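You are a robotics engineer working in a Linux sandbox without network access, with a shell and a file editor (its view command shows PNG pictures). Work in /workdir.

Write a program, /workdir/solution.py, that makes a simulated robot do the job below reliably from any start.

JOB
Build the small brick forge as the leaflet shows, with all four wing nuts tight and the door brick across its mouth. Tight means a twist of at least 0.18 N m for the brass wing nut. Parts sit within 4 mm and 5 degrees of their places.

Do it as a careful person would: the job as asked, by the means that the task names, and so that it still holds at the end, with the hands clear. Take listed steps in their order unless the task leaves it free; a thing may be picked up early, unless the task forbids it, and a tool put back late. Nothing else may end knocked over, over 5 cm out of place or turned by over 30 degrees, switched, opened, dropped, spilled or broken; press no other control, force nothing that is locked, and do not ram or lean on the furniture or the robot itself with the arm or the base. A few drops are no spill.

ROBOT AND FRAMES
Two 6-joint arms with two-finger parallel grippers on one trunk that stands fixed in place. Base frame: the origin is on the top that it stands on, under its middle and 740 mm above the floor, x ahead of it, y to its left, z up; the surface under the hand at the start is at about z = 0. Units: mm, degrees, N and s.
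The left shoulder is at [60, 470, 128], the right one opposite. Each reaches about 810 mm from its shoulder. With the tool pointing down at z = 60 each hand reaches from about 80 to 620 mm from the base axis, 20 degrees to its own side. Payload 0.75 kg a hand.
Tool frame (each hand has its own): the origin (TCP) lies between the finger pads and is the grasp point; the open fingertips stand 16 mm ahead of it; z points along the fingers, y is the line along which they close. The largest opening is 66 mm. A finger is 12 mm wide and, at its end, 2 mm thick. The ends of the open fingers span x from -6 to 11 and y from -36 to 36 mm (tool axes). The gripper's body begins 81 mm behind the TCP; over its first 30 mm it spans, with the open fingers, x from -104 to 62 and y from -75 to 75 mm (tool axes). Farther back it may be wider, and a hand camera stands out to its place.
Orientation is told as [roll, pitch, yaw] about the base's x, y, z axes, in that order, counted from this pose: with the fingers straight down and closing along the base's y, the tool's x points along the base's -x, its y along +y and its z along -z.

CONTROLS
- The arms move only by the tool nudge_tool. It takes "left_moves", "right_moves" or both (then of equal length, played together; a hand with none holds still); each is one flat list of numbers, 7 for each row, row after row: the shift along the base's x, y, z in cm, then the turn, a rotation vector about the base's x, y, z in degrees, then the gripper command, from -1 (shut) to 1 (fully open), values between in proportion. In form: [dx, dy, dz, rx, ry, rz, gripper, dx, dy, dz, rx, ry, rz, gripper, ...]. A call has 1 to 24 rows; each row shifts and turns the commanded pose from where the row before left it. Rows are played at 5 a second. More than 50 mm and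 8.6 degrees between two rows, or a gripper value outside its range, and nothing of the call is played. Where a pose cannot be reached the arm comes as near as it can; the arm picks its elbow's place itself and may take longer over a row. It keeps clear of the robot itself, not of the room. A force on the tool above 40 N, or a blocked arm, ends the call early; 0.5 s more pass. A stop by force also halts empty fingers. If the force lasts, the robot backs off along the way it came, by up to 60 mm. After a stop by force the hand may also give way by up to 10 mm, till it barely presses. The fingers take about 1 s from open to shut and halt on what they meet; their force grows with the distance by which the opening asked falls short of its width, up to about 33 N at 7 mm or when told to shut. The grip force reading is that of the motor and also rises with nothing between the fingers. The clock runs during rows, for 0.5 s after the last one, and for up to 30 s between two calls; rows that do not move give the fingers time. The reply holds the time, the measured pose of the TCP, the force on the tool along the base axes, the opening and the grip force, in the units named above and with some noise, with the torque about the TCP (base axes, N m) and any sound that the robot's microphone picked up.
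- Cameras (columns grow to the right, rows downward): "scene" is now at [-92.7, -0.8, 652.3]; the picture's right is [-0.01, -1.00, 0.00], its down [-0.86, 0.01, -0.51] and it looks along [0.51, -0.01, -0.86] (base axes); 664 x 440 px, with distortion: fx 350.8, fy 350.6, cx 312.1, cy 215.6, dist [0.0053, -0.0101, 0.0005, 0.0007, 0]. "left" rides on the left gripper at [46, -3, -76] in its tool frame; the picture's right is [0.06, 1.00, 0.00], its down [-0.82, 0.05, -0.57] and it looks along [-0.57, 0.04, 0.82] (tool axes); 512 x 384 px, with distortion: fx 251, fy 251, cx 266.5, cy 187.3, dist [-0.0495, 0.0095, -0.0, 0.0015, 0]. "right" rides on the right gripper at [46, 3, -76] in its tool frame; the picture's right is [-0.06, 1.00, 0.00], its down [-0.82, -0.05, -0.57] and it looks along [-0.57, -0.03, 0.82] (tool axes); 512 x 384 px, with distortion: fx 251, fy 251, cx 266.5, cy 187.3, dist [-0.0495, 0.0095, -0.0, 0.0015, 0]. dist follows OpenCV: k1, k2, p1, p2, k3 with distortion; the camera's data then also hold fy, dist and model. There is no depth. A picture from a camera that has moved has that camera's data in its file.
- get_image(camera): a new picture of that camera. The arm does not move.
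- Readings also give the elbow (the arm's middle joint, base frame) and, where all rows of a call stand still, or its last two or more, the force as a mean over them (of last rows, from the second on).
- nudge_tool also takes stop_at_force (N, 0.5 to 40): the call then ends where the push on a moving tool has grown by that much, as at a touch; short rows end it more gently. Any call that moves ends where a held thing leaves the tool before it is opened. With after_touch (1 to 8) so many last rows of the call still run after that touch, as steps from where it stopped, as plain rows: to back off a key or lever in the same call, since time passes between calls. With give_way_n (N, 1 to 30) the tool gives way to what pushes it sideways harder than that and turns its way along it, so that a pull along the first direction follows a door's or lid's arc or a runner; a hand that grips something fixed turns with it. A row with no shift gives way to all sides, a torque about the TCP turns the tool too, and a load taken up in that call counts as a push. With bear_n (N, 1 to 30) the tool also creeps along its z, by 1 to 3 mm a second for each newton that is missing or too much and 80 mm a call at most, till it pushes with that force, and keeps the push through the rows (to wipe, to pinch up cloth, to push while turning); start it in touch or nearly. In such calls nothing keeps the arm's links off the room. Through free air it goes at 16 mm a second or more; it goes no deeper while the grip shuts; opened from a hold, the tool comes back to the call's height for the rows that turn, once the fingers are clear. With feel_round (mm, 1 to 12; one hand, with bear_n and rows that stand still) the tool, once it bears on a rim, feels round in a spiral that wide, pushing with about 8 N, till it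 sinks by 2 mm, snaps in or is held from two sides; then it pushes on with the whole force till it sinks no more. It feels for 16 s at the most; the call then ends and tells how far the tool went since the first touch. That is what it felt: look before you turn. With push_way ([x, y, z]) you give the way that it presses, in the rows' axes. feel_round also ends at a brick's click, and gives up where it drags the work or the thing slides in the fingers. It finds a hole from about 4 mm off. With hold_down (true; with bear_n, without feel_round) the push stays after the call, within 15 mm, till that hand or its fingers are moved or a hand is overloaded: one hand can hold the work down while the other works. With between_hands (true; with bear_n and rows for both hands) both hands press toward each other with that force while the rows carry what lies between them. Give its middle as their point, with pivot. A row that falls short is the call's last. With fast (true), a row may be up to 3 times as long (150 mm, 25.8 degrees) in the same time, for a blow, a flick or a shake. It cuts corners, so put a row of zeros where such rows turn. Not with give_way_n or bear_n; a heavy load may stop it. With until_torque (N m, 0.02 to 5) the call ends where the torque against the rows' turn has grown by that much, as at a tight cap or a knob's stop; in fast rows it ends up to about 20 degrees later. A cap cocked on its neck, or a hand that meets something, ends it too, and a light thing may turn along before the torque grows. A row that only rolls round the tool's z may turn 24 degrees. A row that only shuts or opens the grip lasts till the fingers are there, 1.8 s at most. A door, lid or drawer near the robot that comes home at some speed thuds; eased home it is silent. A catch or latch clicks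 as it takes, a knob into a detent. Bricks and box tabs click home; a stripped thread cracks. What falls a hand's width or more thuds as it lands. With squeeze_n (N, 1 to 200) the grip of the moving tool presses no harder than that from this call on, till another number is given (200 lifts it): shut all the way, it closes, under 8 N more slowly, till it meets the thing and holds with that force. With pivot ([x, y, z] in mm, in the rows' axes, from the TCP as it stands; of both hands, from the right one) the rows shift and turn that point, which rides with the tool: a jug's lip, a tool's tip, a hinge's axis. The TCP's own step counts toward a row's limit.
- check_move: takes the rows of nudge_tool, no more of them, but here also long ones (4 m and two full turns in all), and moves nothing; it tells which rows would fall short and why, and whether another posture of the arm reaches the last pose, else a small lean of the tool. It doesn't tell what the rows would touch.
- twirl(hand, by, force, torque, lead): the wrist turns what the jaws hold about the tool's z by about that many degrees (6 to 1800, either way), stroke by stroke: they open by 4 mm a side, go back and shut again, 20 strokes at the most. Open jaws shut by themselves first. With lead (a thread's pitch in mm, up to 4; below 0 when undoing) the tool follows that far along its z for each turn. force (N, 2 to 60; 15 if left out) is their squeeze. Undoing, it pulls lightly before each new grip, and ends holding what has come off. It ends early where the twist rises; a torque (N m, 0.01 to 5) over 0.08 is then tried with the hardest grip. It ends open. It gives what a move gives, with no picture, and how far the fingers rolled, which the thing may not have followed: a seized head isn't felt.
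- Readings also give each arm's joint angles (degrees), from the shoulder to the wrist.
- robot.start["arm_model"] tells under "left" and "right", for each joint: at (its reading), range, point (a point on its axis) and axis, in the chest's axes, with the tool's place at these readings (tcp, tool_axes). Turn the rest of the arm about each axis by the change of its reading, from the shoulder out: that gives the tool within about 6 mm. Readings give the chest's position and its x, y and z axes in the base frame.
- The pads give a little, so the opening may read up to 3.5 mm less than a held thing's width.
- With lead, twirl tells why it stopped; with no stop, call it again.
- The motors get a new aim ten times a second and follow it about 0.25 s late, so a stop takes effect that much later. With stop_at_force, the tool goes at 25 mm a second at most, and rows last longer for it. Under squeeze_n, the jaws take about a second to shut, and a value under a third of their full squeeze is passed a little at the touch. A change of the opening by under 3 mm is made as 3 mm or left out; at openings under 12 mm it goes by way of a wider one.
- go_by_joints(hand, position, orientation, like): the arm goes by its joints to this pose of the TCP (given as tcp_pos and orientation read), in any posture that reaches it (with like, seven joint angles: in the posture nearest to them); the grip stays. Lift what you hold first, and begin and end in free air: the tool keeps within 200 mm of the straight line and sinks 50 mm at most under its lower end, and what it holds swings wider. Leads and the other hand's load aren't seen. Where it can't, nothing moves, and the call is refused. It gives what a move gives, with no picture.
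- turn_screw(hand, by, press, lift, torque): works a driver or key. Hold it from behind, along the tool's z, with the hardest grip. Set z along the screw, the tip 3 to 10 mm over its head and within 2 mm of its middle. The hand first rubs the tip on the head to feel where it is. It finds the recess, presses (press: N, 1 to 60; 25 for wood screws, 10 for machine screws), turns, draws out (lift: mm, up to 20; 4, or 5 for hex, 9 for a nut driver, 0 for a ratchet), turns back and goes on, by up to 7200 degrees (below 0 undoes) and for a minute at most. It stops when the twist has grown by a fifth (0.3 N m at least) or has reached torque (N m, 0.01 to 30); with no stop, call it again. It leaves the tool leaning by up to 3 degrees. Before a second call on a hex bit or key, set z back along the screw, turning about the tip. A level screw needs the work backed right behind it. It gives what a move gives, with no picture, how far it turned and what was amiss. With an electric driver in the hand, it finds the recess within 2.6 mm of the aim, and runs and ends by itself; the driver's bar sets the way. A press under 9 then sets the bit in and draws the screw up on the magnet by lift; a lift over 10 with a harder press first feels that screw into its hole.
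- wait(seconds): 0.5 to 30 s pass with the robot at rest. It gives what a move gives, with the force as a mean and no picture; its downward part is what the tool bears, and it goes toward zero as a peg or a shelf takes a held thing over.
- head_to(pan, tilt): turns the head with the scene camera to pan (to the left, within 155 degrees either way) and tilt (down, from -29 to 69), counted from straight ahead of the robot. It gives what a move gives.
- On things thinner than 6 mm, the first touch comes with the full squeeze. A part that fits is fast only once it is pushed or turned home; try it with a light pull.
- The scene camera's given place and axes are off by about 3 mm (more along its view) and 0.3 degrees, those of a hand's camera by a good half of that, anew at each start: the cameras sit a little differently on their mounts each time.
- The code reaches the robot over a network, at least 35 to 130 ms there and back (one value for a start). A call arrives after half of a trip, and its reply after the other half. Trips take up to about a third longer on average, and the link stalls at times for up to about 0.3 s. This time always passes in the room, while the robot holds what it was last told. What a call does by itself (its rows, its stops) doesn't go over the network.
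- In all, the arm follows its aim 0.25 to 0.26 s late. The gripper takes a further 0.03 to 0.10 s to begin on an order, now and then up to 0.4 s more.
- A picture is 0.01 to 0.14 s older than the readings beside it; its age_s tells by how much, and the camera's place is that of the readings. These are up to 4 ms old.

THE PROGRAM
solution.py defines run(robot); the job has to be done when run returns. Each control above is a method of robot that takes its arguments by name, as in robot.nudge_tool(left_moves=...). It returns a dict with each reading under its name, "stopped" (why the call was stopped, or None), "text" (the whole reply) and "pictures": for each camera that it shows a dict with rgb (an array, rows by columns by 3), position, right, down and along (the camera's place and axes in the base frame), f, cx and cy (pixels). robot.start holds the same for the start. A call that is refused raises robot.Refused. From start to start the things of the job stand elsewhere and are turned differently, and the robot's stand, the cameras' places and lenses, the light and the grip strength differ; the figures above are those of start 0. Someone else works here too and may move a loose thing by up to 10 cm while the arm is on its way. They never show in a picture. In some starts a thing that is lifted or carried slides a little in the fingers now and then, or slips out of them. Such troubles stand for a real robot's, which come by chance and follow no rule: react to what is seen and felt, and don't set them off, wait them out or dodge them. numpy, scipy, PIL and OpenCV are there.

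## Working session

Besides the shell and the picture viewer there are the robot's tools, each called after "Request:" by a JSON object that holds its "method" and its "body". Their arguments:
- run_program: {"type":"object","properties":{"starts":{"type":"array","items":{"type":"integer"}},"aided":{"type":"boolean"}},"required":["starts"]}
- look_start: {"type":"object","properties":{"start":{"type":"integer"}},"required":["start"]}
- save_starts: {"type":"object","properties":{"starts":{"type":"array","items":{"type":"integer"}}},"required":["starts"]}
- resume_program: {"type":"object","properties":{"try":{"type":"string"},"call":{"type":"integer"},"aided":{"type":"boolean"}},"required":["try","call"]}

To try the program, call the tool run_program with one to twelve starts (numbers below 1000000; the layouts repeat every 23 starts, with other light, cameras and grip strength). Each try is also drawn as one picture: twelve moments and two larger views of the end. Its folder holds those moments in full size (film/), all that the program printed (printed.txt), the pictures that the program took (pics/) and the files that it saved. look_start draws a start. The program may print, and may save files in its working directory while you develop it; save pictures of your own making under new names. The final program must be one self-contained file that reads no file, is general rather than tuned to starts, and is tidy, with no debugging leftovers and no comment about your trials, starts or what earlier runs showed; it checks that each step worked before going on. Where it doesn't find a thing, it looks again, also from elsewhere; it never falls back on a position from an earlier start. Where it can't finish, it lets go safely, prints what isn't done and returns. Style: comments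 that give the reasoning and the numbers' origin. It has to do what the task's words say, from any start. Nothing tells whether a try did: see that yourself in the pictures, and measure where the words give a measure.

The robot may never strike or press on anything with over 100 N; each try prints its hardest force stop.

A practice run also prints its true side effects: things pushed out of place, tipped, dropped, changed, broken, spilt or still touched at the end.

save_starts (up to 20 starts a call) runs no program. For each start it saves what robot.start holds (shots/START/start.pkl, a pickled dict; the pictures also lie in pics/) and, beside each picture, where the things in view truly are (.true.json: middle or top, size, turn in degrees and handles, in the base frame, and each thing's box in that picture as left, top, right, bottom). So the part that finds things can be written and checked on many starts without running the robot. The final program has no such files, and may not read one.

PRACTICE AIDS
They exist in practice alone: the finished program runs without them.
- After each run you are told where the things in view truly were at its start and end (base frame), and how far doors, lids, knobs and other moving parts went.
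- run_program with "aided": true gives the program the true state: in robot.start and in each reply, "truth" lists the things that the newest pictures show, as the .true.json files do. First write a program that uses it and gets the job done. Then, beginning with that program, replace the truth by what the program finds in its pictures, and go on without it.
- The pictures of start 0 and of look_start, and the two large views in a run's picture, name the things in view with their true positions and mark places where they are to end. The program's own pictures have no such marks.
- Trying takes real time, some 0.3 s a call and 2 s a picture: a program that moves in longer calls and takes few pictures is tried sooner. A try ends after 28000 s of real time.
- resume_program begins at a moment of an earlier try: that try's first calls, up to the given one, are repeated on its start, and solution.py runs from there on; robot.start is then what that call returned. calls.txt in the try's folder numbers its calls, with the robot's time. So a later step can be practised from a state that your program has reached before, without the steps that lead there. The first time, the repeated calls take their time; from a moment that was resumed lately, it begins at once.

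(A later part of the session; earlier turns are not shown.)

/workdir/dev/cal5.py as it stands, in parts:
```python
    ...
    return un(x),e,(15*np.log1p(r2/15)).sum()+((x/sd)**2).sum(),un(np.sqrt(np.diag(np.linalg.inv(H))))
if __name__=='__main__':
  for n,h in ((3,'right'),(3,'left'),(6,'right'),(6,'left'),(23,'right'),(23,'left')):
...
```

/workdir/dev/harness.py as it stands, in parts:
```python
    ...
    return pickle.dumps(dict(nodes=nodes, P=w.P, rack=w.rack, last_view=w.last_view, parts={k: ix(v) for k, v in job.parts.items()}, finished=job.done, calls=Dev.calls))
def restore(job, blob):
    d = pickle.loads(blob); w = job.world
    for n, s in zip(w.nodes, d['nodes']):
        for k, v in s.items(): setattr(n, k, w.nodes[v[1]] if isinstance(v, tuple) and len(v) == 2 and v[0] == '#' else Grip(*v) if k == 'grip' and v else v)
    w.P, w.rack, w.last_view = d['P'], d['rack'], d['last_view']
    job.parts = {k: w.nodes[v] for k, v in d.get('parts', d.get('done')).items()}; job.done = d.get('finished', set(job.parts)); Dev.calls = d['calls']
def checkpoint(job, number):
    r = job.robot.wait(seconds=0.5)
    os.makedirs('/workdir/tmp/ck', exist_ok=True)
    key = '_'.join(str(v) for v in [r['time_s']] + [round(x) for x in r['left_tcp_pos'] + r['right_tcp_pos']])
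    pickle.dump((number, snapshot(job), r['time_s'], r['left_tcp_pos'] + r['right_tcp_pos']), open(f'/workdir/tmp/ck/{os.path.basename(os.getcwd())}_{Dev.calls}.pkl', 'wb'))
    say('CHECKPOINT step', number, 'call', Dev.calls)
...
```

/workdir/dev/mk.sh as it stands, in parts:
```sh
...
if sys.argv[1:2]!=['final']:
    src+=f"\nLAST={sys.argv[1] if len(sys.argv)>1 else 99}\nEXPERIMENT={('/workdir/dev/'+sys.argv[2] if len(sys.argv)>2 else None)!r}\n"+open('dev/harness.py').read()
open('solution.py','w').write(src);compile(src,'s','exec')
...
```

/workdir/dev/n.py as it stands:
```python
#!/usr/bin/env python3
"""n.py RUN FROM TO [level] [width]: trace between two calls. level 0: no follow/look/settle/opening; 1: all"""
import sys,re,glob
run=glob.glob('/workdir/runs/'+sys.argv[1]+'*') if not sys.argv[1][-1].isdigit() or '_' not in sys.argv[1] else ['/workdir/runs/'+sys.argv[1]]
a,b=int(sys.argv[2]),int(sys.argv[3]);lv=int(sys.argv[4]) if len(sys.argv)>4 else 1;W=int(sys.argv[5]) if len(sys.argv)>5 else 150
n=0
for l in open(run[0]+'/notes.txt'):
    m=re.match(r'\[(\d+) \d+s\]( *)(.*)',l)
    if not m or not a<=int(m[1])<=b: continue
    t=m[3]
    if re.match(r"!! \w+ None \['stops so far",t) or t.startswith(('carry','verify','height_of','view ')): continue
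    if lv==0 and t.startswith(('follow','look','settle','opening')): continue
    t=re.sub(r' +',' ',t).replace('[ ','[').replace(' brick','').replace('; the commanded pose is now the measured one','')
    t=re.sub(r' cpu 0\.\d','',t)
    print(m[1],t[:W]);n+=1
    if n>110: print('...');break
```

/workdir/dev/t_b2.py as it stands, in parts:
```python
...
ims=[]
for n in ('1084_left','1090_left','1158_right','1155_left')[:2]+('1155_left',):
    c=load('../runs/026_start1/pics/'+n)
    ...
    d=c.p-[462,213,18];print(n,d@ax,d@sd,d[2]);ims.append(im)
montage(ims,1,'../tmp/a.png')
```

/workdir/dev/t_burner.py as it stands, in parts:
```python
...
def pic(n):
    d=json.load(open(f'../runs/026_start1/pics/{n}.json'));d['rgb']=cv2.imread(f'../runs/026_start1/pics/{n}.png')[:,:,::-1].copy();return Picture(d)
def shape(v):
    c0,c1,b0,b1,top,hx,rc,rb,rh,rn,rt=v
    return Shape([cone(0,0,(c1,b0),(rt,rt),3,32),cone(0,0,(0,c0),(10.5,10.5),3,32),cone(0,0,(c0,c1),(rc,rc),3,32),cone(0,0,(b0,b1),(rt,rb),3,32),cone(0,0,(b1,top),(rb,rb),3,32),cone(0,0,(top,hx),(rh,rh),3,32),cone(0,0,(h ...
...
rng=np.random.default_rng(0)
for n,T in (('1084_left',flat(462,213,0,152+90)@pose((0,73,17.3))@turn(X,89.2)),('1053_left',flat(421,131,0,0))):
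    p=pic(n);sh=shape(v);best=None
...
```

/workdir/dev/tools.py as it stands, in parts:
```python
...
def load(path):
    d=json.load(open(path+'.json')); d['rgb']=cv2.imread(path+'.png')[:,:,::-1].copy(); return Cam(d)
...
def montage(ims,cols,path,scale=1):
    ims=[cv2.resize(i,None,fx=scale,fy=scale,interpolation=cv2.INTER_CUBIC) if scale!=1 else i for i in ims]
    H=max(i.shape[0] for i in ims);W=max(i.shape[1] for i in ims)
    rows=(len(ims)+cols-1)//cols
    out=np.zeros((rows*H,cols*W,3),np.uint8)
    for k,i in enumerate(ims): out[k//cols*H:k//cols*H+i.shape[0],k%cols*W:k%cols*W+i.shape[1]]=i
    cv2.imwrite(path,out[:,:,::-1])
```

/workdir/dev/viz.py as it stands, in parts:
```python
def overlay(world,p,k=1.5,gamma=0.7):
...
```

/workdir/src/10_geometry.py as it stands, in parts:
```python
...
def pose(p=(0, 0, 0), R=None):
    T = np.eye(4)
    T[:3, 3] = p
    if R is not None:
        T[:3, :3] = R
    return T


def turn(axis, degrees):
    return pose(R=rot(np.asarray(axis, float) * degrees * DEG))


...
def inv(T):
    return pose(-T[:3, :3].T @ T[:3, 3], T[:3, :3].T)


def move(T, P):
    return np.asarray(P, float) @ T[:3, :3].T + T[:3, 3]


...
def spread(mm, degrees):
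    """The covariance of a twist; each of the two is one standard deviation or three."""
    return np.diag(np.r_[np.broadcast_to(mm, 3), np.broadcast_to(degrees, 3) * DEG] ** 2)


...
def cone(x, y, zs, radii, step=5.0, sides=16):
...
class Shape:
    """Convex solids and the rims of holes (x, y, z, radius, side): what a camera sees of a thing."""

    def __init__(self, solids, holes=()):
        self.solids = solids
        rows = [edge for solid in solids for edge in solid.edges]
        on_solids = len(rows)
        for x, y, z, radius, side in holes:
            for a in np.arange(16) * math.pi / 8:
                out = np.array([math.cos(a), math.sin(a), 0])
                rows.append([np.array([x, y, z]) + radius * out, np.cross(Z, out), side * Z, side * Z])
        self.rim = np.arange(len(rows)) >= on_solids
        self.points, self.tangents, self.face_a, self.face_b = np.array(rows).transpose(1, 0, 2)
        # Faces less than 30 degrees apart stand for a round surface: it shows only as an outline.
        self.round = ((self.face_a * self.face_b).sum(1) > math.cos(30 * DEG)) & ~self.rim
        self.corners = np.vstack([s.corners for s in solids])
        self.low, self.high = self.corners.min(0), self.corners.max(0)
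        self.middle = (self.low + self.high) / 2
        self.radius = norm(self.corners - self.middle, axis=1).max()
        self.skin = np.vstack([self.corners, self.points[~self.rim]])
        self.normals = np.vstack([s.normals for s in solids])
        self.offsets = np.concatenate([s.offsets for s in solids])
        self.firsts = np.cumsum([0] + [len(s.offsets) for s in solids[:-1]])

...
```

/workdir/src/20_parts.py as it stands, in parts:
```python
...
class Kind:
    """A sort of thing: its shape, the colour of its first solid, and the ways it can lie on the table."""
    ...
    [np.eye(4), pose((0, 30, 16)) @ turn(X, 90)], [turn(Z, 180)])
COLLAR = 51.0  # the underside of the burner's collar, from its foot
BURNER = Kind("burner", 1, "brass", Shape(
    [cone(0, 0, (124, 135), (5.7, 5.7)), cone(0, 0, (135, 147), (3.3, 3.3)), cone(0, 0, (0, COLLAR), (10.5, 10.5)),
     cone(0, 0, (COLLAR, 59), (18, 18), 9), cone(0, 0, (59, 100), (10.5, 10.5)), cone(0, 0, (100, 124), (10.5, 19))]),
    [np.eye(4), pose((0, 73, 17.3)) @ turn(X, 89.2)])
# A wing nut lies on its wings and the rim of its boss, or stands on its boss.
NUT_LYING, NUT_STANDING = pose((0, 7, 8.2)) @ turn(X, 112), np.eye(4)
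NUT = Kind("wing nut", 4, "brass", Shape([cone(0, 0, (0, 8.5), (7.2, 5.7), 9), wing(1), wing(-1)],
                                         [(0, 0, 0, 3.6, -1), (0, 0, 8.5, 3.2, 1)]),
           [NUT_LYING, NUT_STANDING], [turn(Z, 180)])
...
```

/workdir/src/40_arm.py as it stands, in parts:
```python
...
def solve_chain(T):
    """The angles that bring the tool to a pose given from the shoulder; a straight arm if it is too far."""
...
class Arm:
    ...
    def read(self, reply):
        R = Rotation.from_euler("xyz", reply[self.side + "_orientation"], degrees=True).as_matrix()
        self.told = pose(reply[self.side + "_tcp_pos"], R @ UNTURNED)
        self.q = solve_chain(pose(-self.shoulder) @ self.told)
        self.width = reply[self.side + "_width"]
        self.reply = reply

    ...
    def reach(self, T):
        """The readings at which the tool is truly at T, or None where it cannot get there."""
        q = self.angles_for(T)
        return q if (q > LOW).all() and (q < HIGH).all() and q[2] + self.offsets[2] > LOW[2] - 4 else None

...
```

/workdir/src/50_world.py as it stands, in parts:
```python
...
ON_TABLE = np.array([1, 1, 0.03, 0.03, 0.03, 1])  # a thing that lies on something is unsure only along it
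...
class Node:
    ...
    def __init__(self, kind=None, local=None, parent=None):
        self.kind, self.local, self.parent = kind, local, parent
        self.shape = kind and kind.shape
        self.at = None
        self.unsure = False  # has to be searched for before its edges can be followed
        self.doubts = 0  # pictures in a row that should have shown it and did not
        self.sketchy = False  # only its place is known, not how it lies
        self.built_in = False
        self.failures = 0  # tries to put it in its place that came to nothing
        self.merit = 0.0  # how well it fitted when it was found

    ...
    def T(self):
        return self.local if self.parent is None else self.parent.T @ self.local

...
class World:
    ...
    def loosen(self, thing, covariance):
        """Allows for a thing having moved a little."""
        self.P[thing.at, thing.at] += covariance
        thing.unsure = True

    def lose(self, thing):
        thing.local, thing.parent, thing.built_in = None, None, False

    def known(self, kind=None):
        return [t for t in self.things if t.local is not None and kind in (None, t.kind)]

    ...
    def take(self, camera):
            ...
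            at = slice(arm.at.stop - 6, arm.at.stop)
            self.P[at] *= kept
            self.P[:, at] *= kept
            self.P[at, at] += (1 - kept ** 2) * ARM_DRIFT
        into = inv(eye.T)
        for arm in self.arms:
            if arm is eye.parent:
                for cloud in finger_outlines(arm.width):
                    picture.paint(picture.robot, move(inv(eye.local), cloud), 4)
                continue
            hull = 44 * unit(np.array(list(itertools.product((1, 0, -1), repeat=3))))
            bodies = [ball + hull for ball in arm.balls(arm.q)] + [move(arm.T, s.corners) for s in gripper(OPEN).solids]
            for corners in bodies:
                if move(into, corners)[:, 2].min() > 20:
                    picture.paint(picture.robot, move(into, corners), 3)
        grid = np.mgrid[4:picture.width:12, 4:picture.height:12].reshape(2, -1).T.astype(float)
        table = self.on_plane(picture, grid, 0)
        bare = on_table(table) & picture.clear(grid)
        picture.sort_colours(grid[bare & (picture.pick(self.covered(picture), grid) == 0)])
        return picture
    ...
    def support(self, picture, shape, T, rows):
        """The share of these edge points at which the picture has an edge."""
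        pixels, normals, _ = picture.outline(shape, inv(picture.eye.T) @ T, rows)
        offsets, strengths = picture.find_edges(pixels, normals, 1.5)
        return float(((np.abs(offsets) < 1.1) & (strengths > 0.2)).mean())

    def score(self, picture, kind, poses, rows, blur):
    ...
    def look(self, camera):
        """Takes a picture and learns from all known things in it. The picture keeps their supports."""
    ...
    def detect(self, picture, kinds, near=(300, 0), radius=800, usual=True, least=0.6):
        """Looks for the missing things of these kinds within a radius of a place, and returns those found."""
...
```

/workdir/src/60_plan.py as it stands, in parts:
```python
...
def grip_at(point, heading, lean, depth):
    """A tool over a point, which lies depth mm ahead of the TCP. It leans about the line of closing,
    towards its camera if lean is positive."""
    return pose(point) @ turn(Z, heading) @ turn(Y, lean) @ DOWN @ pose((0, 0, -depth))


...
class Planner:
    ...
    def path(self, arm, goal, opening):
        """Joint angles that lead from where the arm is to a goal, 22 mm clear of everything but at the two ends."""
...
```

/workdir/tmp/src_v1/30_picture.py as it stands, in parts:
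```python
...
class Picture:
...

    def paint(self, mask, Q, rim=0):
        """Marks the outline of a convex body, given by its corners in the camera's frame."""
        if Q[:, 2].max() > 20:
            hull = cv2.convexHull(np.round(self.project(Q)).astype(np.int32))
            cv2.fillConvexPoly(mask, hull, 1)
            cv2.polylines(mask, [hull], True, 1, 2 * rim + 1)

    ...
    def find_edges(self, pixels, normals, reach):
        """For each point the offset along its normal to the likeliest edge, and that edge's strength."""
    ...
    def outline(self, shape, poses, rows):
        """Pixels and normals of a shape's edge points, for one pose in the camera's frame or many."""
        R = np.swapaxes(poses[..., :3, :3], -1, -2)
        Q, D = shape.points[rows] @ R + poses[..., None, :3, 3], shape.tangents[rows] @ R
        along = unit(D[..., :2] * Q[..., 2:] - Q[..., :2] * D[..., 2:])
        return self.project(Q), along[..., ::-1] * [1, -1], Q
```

```bash
cd /workdir; dev/n.py 026 559 612 1 150
```

```text
559 follow 1 42 lag [-1.3 0.3 1.1] at [456.7 -387.4 67.4] q3 99 F [-4.0, -1.3, 0.3] w 52.5
560 look right corr [0.1 -0. -0.1] 0.0 wing n:0.84(0.7,0.3)
561 follow 3 14 lag [1.1 0.2 -1. ] at [453.7 -387.2 41.5] q3 102 F [0.9, 0.4, 4.0] w 52.5
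562 look right corr [-0. -0. -0.1] 0.0 wing n:0.88
563 follow 2 14 lag [-0.1 0.3 0.8] at [454.7 -387.3 27.7] q3 103 F [1.7, -0.4, 3.7] w 52.5
563 settle [-0.1 0.3 0.8 0.1 0.2 -0.2] -> [-0.07 0.3 0.83 0.1 0.24 -0.23] 0 calls
564 follow 1 10 contact lag [0.3 -0.3 -0.2] at [454.3 -386.7 20.7] q3 104 F [1.4, -0.3, 3.6] w 52.5
565 settle [0.2 -0.4 -2.2 -0.2 0.3 0. ] -> [-0.38 0.27 -0.25 -0.02 0.76 0. ] 1 calls
566 opening (0,) 30.7 33.2
567 follow 3 14 lag [-1.2 -0.2 -0.9] at [456. -387.2 49.5] q3 102 F [0.5, -1.0, -5.3] w 30.7
568 look right corr [-0. -0. 0.] 0.0 wing n*:0.78(1.8,1.9)
568 place Goal(<[389.1 -149.6 139. ] y150 t0> True) Stop(right <[389. -149.6 157.5] y-120 t180> o41 d0)
570 follow 4 30 lag [0.8 0.2 2. ] at [388. -149. 175.1] q3 67 F [9.1, 10.4, 2.2] w 30.7
571 look right corr [0.6 0. 0.7] 0.1 door b:0.88 base:0.64 roof b:0.97 wall b:0.66 strap:0.82 wall b:0.72 roof b:0.79 strap:0.95 wing n*:0.79(0.7,1.0)
571 TROUBLE the wing nut sits badly in the fingers
571 recover
573 route [0.0,Stop(right <[388.5 -149.1 176. ] y-120 t178> o0 d0),Goal(<[389. -149.6 139. ] y30 t0> True),Stop(right <[389.9 -150. 155.5] y120 t177> o41 
573 place Goal(<[389. -149.6 139. ] y30 t0> True) Stop(right <[389.9 -150. 155.5] y120 t177> o41 d0)
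574 follow 1 30 lag [-0.6 -0.6 -0.3] at [390.6 -149.4 176.8] q3 71 F [8.9, 8.0, 0.8] w 30.7
575 look right corr [-0.4 0.1 -0.3] 0.1 burner:0.91 strap:0.98 door b:0.95 strap:0.94 wall b:0.91 roof b:0.66 roof b:1.00 wall b:0.85 base:0.50 wing n*:0.
575 start_thread right . 8.956943469438386
576 follow 1 12 lag [0.3 -0.1 0.2] at [389.5 -150.2 167.2] q3 74 F [9.0, 8.4, 2.0] w 30.3
577 look right corr [0. -0.1 -0.1] 0.0 door b:0.85 strap:0.97 burner:1.00 wall b:0.88 roof b:0.61 roof b:0.93 strap:0.89 wall b:0.73 base:0.62 wing n*:0.7
577 settle [0.4 -0.1 -0.1 0.2 0. -0.1] -> [0.36 -0.12 -0.14 0.21 0.01 -0.06] 0 calls
578 follow 1 6 contact lag [-0.3 -0. -3.7] at [390.3 -149.9 163.7] q3 74 F [-4.4, -3.4, 3.3] w 30.3
579 follow 6 20 contact lag [-0.7 -0.1 -2.8] at [390. -150.7 163.3] q3 77 F [6.2, 5.4, -0.4] w 30.3
580 follow 1 6 contact lag [0. 0. 0.] at [389.6 -151.1 170.3] q3 77 F [4.1, 3.7, -2.4] w 30.3
582 follow 9 12 lag [1. -1.5 0.1] at [389.1 -148. 166.9] q3 70 F [-4.9, -4.7, -1.3] w 30.3
583 look right corr [-0. -0.4 0.6] 0.1 burner:0.98 roof b:0.91 strap:0.64 door b:0.95 wall b:1.00 wing n*:0.76(0.5,0.5)
584 settle [0.8 -1. -0.9 0.3 0.3 0. ] -> [-0.16 -0.24 0.09 0.44 0.66 -0.54] 1 calls
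585 follow 1 6 contact lag [-0.1 0.2 -4.4] at [390.4 -149. 164. ] q3 71 F [-1.4, -1.5, 7.4] w 30.3
586 follow 6 20 contact lag [-0.7 -0.1 -3.7] at [390.7 -150.1 163.7] q3 74 F [8.7, 8.1, 3.8] w 30.3
587 follow 1 6 contact lag [0. 0. 0.1] at [390.3 -150.6 170.7] q3 74 F [4.3, 2.4, -2.5] w 30.3
589 follow 10 12 lag [-1. -1.2 0.4] at [390.5 -147.5 166.1] q3 67 F [-7.8, -7.1, -3.6] w 30.3
590 look right corr [0.1 0.2 -0.5] 0.1 roof b:0.89 door b:0.83 base:0.97 wall b:0.56 strap:0.77 roof b:1.00 wall b:0.91 wall b:0.60 wing n*:0.76(0.3,0.9)
591 !! nudge_tool stopped in row 2 (right hand): the held thing left the tool ['stops so far: 4, the hardest at 48 N', 'stopped in row 2 (right hand): the
591 TROUBLE the right arm was stopped: stopped in row 2 (right hand): the held thing left the tool
591 recover
594 follow 1 14 lag [1.4 1.1 3. ] at [387.7 -150.2 172.1] q3 69 F [0.7, 1.7, -5.0] w 11.8
594 route [2.242954845413759,Stop(right <[387.7 -150.2 172.1] y-150 t177> o0 d0),Goal(<[422.4 -253.6 3.2] y109 t20> False),Stop(right <[427.8 -251.2 17.8]
594 place Goal(<[422.4 -253.6 3.2] y109 t20> False) Stop(right <[427.8 -251.2 17.8] y-161 t157> o41 d0)
595 follow 5 30 lag [-1.6 0.1 0.5] at [429.4 -251.3 37.3] q3 72 F [2.2, 1.1, 2.8] w 11.8
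596 follow 2 9 lag [0.3 -0.5 -0.8] at [427.5 -250.6 20.6] q3 74 F [1.8, 0.4, 2.0] w 11.8
597 follow 1 9.0 contact lag [-0.2 -0.4 -1.3] at [426.8 -250.6 18.1] q3 74 F [-7.5, -3.9, 2.8] w 11.8
598 opening (41.4,) 41.4 0.0
599 follow 4 14 lag [-1.1 0.5 -1.2] at [423.6 -241.7 64.8] q3 70 F [0.4, 1.6, -6.2] w 41.8
600 look scene base:0.98 burner:1.00 roof b:0.99 strap:0.98 roof b:1.00 strap:0.69 burner:0.78 wall b:0.86 wall b:0.89 wall b:0.74 wall b:0.84 door b:0.82
600 inspect wing nut@[422.4 -253.6 3.2]/109
601 follow 1 42 lag [-0.4 1.6 0.2] at [457.4 -319.1 91.5] q3 86 F [10.8, 1.1, -0.7] w 65.9
602 look right corr [0. -0.3 -0.7] 0.1 base:0.59 wall b:0.90 wall b:0.85 burner:0.61 roof b:0.90 roof b:0.95 strap:0.81 strap:0.95 burner:0.79 short :0.70
602 TROUBLE the wing nut is not where it was seen
602 recover
605 look scene base:0.99 burner:1.00 roof b:0.98 strap:0.98 roof b:0.99 strap:0.70 burner:0.76 wall b:0.86 door b:0.92 wall b:0.86 wall b:0.74 wall b:0.84
605 inspect wing nut@[326.6 -207.8 0. ]/0
606 follow 1 42 lag [1. -0.7 0.2] at [307.3 -260.4 122.3] q3 122 F [6.4, 4.2, 1.3] w 65.9
607 look right corr [-0.3 -0.3 0.1] 0.1 base:0.60 roof b:0.90 strap:0.78 wall b:0.89 strap:0.88 roof b:0.86 wall b:0.88 burner:1.00 wall b:0.58 burner:0.5
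607 TROUBLE the wing nut is not where it was seen
607 recover
610 look scene base:1.00 roof b:0.98 strap:0.98 roof b:0.98 burner:0.99 strap:0.70 burner:0.74 wall b:0.86 door b:0.97 wall b:0.89 wall b:0.74 wall b:0.79
610 inspect wing nut@[399.6 -542.7 0. ]/0
611 follow 1 42 lag [0.7 1.1 -0.2] at [382.8 -526.4 72.7] q3 127 F [0.8, 1.4, 2.6] w 65.9
612 look right corr [0. 0.5 0.2] 0.1
612 found [('wing nut@[394.7 -543.8 8.2]/106', 0.88)]
```

```bash
cd /workdir; python3 -c "
import cv2,sys
sys.path.insert(0,'dev')
from tools import montage
ims=[cv2.imread(f'runs/026_start1/ov/{n}.jpg')[130:400,260:540,::-1] for n in ('0562','0568','0577','0583','0590','0741','0747','0752','0869','0874')]
montage(ims,5,'tmp/a.png',1.35)"
```

```text
(no output)
```

View /workdir/tmp/a.png

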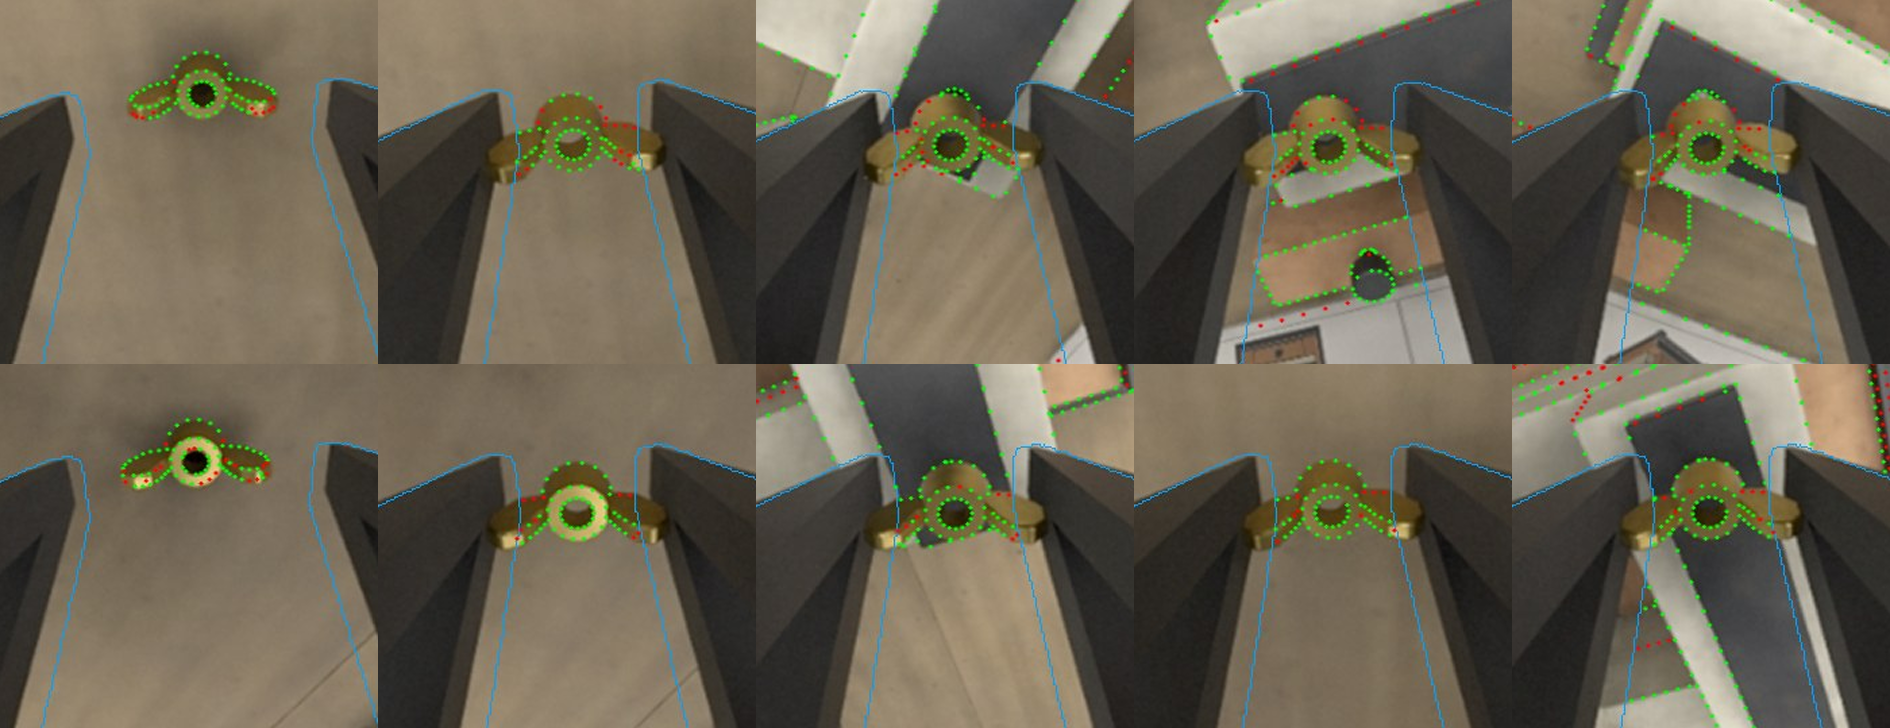

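```bash
cd /workdir; python3 -c "
import cv2,sys
sys.path.insert(0,'dev')
from tools import montage
ims=[cv2.imread(f'runs/026_start1/ov/{n}.jpg')[:,:,::-1] for n in ('0600','0602','0607','0736')]
montage(ims,2,'tmp/a.png',0.85)"; python3 - <<'E'
import pickle
f=open('/workdir/runs/026_start1/pics.pkl','rb');last=None
while True:
    try: c,cam,d,tr,_=pickle.load(f)
    except EOFError: break
    if cam=='scene' and c<1000:
        s=sorted([tuple(t['centre']) for t in tr if 'nut' in t['name']])
        if s!=last: print(c,s)
        last=s
E
```

```text
340 [(397.0, -540.0, 5.0), (407.0, -640.0, 5.0)]
470 [(375.0, -431.0, 5.0), (386.0, -31.0, 148.0)]
473 [(397.0, -540.0, 5.0), (407.0, -640.0, 5.0)]
490 [(372.0, -438.0, 5.0), (407.0, -640.0, 5.0)]
507 [(372.0, -444.0, 6.0), (407.0, -640.0, 5.0)]
522 [(397.0, -540.0, 5.0), (407.0, -640.0, 5.0)]
631 [(405.0, -416.0, 9.0), (407.0, -640.0, 5.0)]
734 [(386.0, -149.0, 148.0), (407.0, -640.0, 5.0)]
833 [(284.0, -31.0, 148.0), (386.0, -149.0, 148.0)]
837 [(386.0, -149.0, 148.0), (407.0, -640.0, 5.0)]
855 [(386.0, -149.0, 148.0), (465.0, -416.0, 9.0)]
961 [(284.0, -149.0, 148.0), (386.0, -149.0, 148.0)]
991 [(284.0, -149.0, 148.0), (284.0, -31.0, 148.0), (386.0, -149.0, 148.0), (386.0, -31.0, 148.0)]
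```

View /workdir/tmp/a.png

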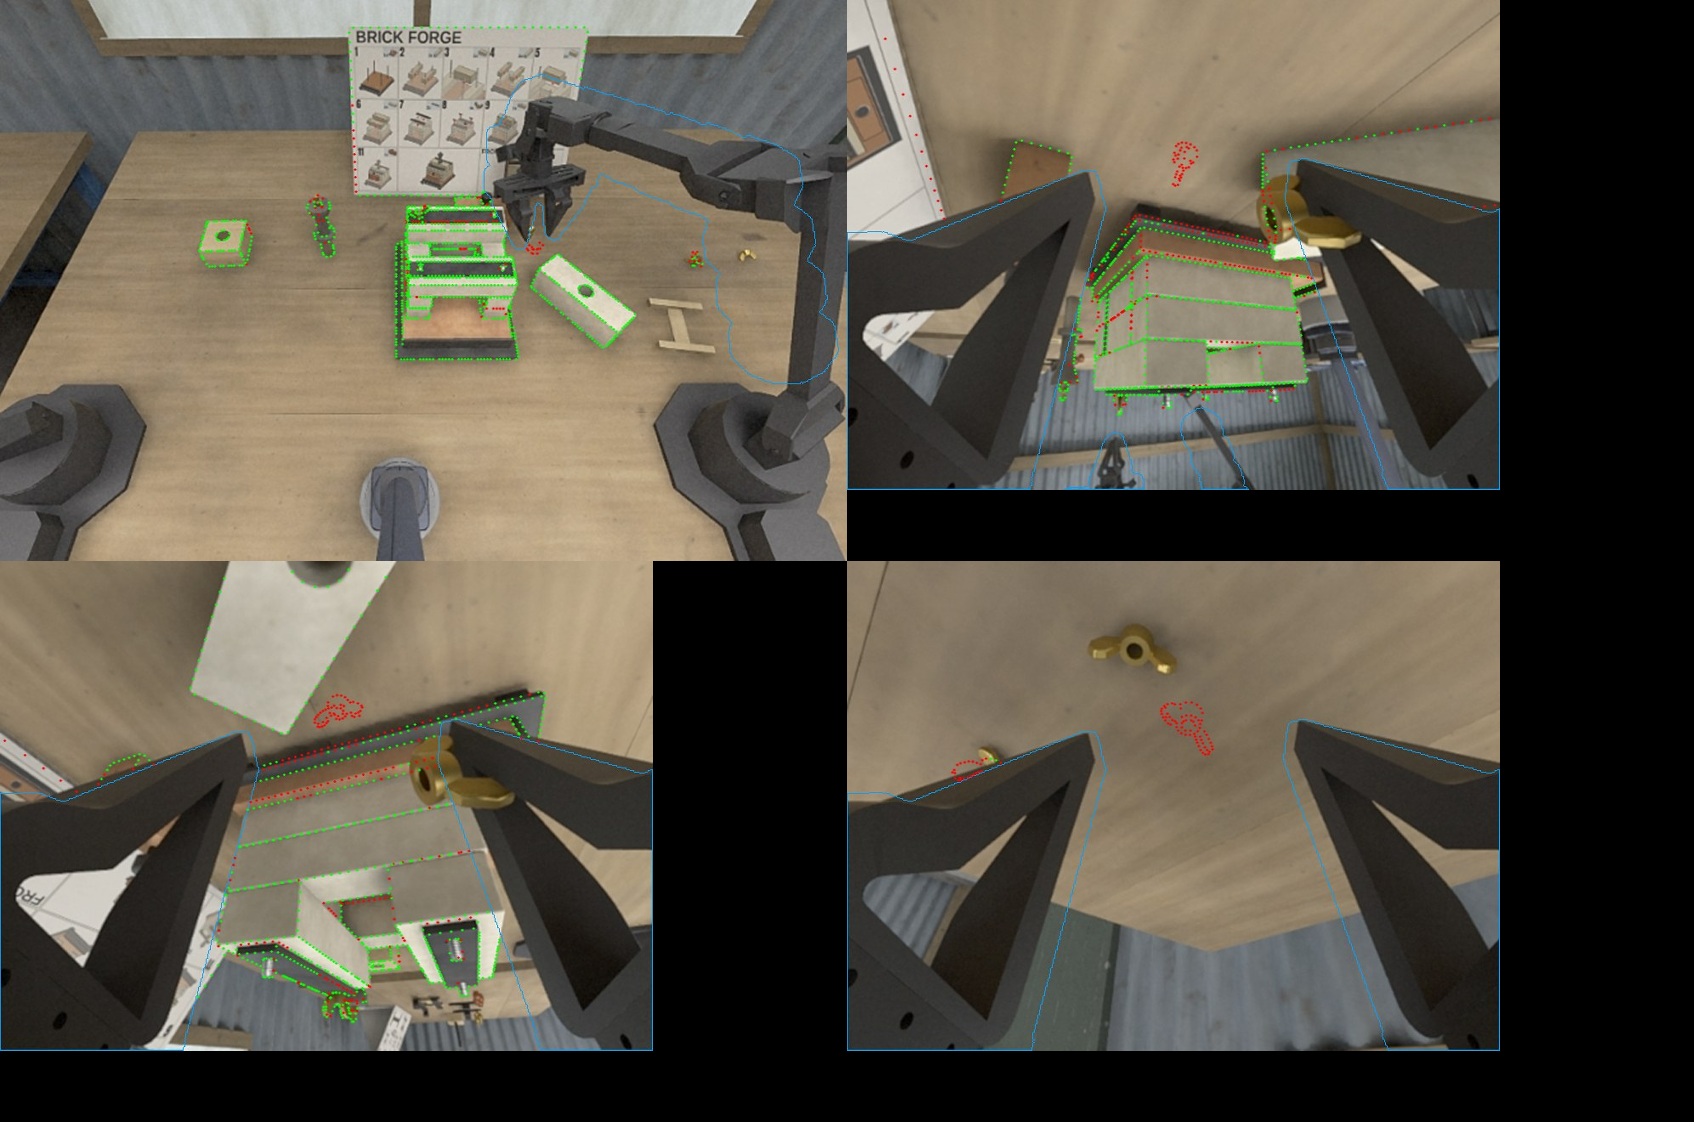

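```bash
cd /workdir; cp -r src tmp/src_v2; python3 - <<'E'
import re
def sub(f,a,b,n=1):
    s=open('src/'+f).read(); assert s.count(a)>=1,(f,a); assert n==0 or s.count(a)==n,(f,a,s.count(a)); open('src/'+f,'w').write(s.replace(a,b))
# seams
sub('10_geometry.py','''    """Convex solids and the rims of holes (x, y, z, radius, side): what a camera sees of a thing."""

    def __init__(self, solids, holes=()):''','''    """What a camera sees of a thing: convex solids, and the rims of holes (x, y, z, radius, side).
    At the heights in seams two solids join smoothly, without an edge."""

    def __init__(self, solids, holes=(), seams=()):''')
sub('10_geometry.py','''        # Faces less than 30''','''        self.face_a[np.isin(self.points[:, 2], seams)] = self.face_b[np.isin(self.points[:, 2], seams)] = 0
        # Faces less than 30''')
sub('20_parts.py','''COLLAR = 51.0  # the underside of the burner's collar, from its foot
BURNER = Kind("burner", 1, "brass", Shape(
    [cone(0, 0, (124, 135), (5.7, 5.7)), cone(0, 0, (135, 147), (3.3, 3.3)), cone(0, 0, (0, COLLAR), (10.5, 10.5)),
     cone(0, 0, (COLLAR, 59), (18, 18), 9), cone(0, 0, (59, 100), (10.5, 10.5)), cone(0, 0, (100, 124), (10.5, 19))]),
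    [np.eye(4), pose((0, 73, 17.3)) @ turn(X, 89.2)])
''','''COLLAR = 50.0  # the underside of the burner's collar, from its foot
BURNER = Kind("burner", 1, "grey", Shape(
    [cone(0, 0, zs, radii, sides=24) for zs, radii in (
        ((0, COLLAR), (10.5, 10.5)), ((COLLAR, 57.5), (17.5, 17.5)), ((57.5, 99.5), (10.5, 10.5)), ((99.5, 115.5), (10.5, 19)),
        ((115.5, 127), (19, 19)), ((127, 135), (6, 6)), ((135, 147), (3.7, 3.7)))], seams=(0.0, 99.5, 115.5)),
    [np.eye(4), pose((0, 73, 16.5)) @ turn(X, 88.7)])
BURNER.core = np.array([(0, 0, z) for z in (54, 65, 80, 95, 105)] + [(x, y, 118) for x in (-9, 9) for y in (-9, 9)])
''')
sub('30_picture.py','''    def paint(self, mask, Q, rim=0):''','''    def paint(self, mask, Q, rim=0, value=1):''')
sub('30_picture.py','''            cv2.fillConvexPoly(mask, hull, 1)
            cv2.polylines(mask, [hull], True, 1, 2 * rim + 1)''','''            cv2.fillConvexPoly(mask, hull, value)
            cv2.polylines(mask, [hull], True, value, 2 * rim + 1)''')
sub('50_world.py','''                    picture.paint(picture.robot, move(inv(eye.local), cloud), 4)
''','''                    picture.paint(picture.robot, move(inv(eye.local), cloud), 4)
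                if arm.load and arm.load.kind is NUT:  # its wing tips show in front of the fingers
                    picture.paint(picture.robot, move(into @ arm.load.T, NUT.shape.corners), 7, 0)
''')
sub('50_world.py','''        """The share of these edge points at which the picture has an edge."""
        pixels, normals, _ = picture.outline(shape, inv(picture.eye.T) @ T, rows)
        offsets, strengths = picture.find_edges(pixels, normals, 1.5)
        return float(((np.abs(offsets) < 1.1) & (strengths > 0.2)).mean())
''','''        """The share of these edge points at which the picture has an edge, within a pixel or the 0.55 mm
        to which the shapes are known."""
        pixels, normals, Q = picture.outline(shape, inv(picture.eye.T) @ T, rows)
        near = np.clip(0.55 * picture.f[0] / Q[:, 2], 1.1, 2.5)
        offsets, strengths = picture.find_edges(pixels, normals, near.max() + 0.4)
        return float(((np.abs(offsets) < near) & (strengths > 0.2)).mean())
''')
E
cd dev; cat > t_b3.py <<'E'
from base import *
exec(open('viz.py').read())
import types,time
src=open('harness.py').read();exec(src[src.index('def restore'):src.index('def checkpoint')])
class Dev: pass
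def picd(n):
    d=json.load(open(f'../runs/026_start1/pics/{n}.json'));d['rgb']=cv2.imread(f'../runs/026_start1/pics/{n}.png')[:,:,::-1].copy();return d
class R:
    start=start(1)
    def get_image(s,camera): return {'pictures':{camera:s.d}}
def world(ck):
    r=R();job=types.SimpleNamespace(world=World(r));restore(job,pickle.load(open(f'../tmp/ck/026_start1_{ck}.pkl','rb'))[1]);return job.world,r
def setarm(w,side,d,width):
    arm=w.eyes[side].parent;told=inv(World0.told[side])
    arm.told=Picture(d).told@told;arm.q=solve_chain(pose(-arm.shoulder)@arm.told);arm.width=width;return arm
class World0:
    told={a.side:inv(a.told)@Picture(R.start['pictures'][a.side]).told for a in World(R()).arms}
if __name__=='__main__':
  ims=[]
  for n,cam,lying in (('1053_left','left',0),('1049_scene','scene',0),('1060_scene','scene',1),('1064_scene','scene',1),('1084_left','left',1),('1090_left','left',1)):
    w,r=world(990);r.d=picd(n);b=w.known(BURNER)[0]
    if cam!='scene': setarm(w,cam,r.d,58 if not lying else 66)
    else:
        for a in w.arms:
            s=1 if a.side=='left' else -1;a.q=a.reach(grip_at((230,s*540,270),180+25*s,0,0))
    if not lying: w.loosen(b,spread(1,1)*ON_TABLE**2);p=w.look(cam);print(n,'support',p.supports.get(b),b.T[:3,3])
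    w.lose(b);p=w.look(cam);t0=time.time();f=w.detect(p,[BURNER],usual=False,least=0.3);print(n,[(t.T[:3,3],move(t.T,(0,0,73.5)),round(t.merit,2)) for t in f],time.time()-t0)
    ims.append(overlay(w,p,1))
  montage(ims,3,'../tmp/a.png')
E
python3 t_b3.py
```

```text
1053_left support 0.7073170731707317 [423.75 130.7    0.09]
1053_left [] 0.5065414905548096
1049_scene support 0.9615384615384616 [423.84 131.34   0.08]
1049_scene [(array([570.76, 167.07,  16.5 ]), array([500.14, 146.78,  18.17]), np.float64(0.38))] 0.4221029281616211
1060_scene [(array([428.77, 150.59,  16.5 ]), array([464.93, 214.56,  18.16]), np.float64(0.67))] 0.4065549373626709
1064_scene [(array([442.76, 146.79,  16.5 ]), array([471.72, 214.33,  18.16]), np.float64(0.58))] 0.40782737731933594
1084_left [(array([428.09, 149.36,  16.51]), array([463.02, 214.  ,  18.19]), np.float64(0.39))] 0.5851986408233643
1090_left [(array([459.03, 143.84,  16.5 ]), array([478.98, 214.56,  18.17]), np.float64(0.34))] 0.46791768074035645
```

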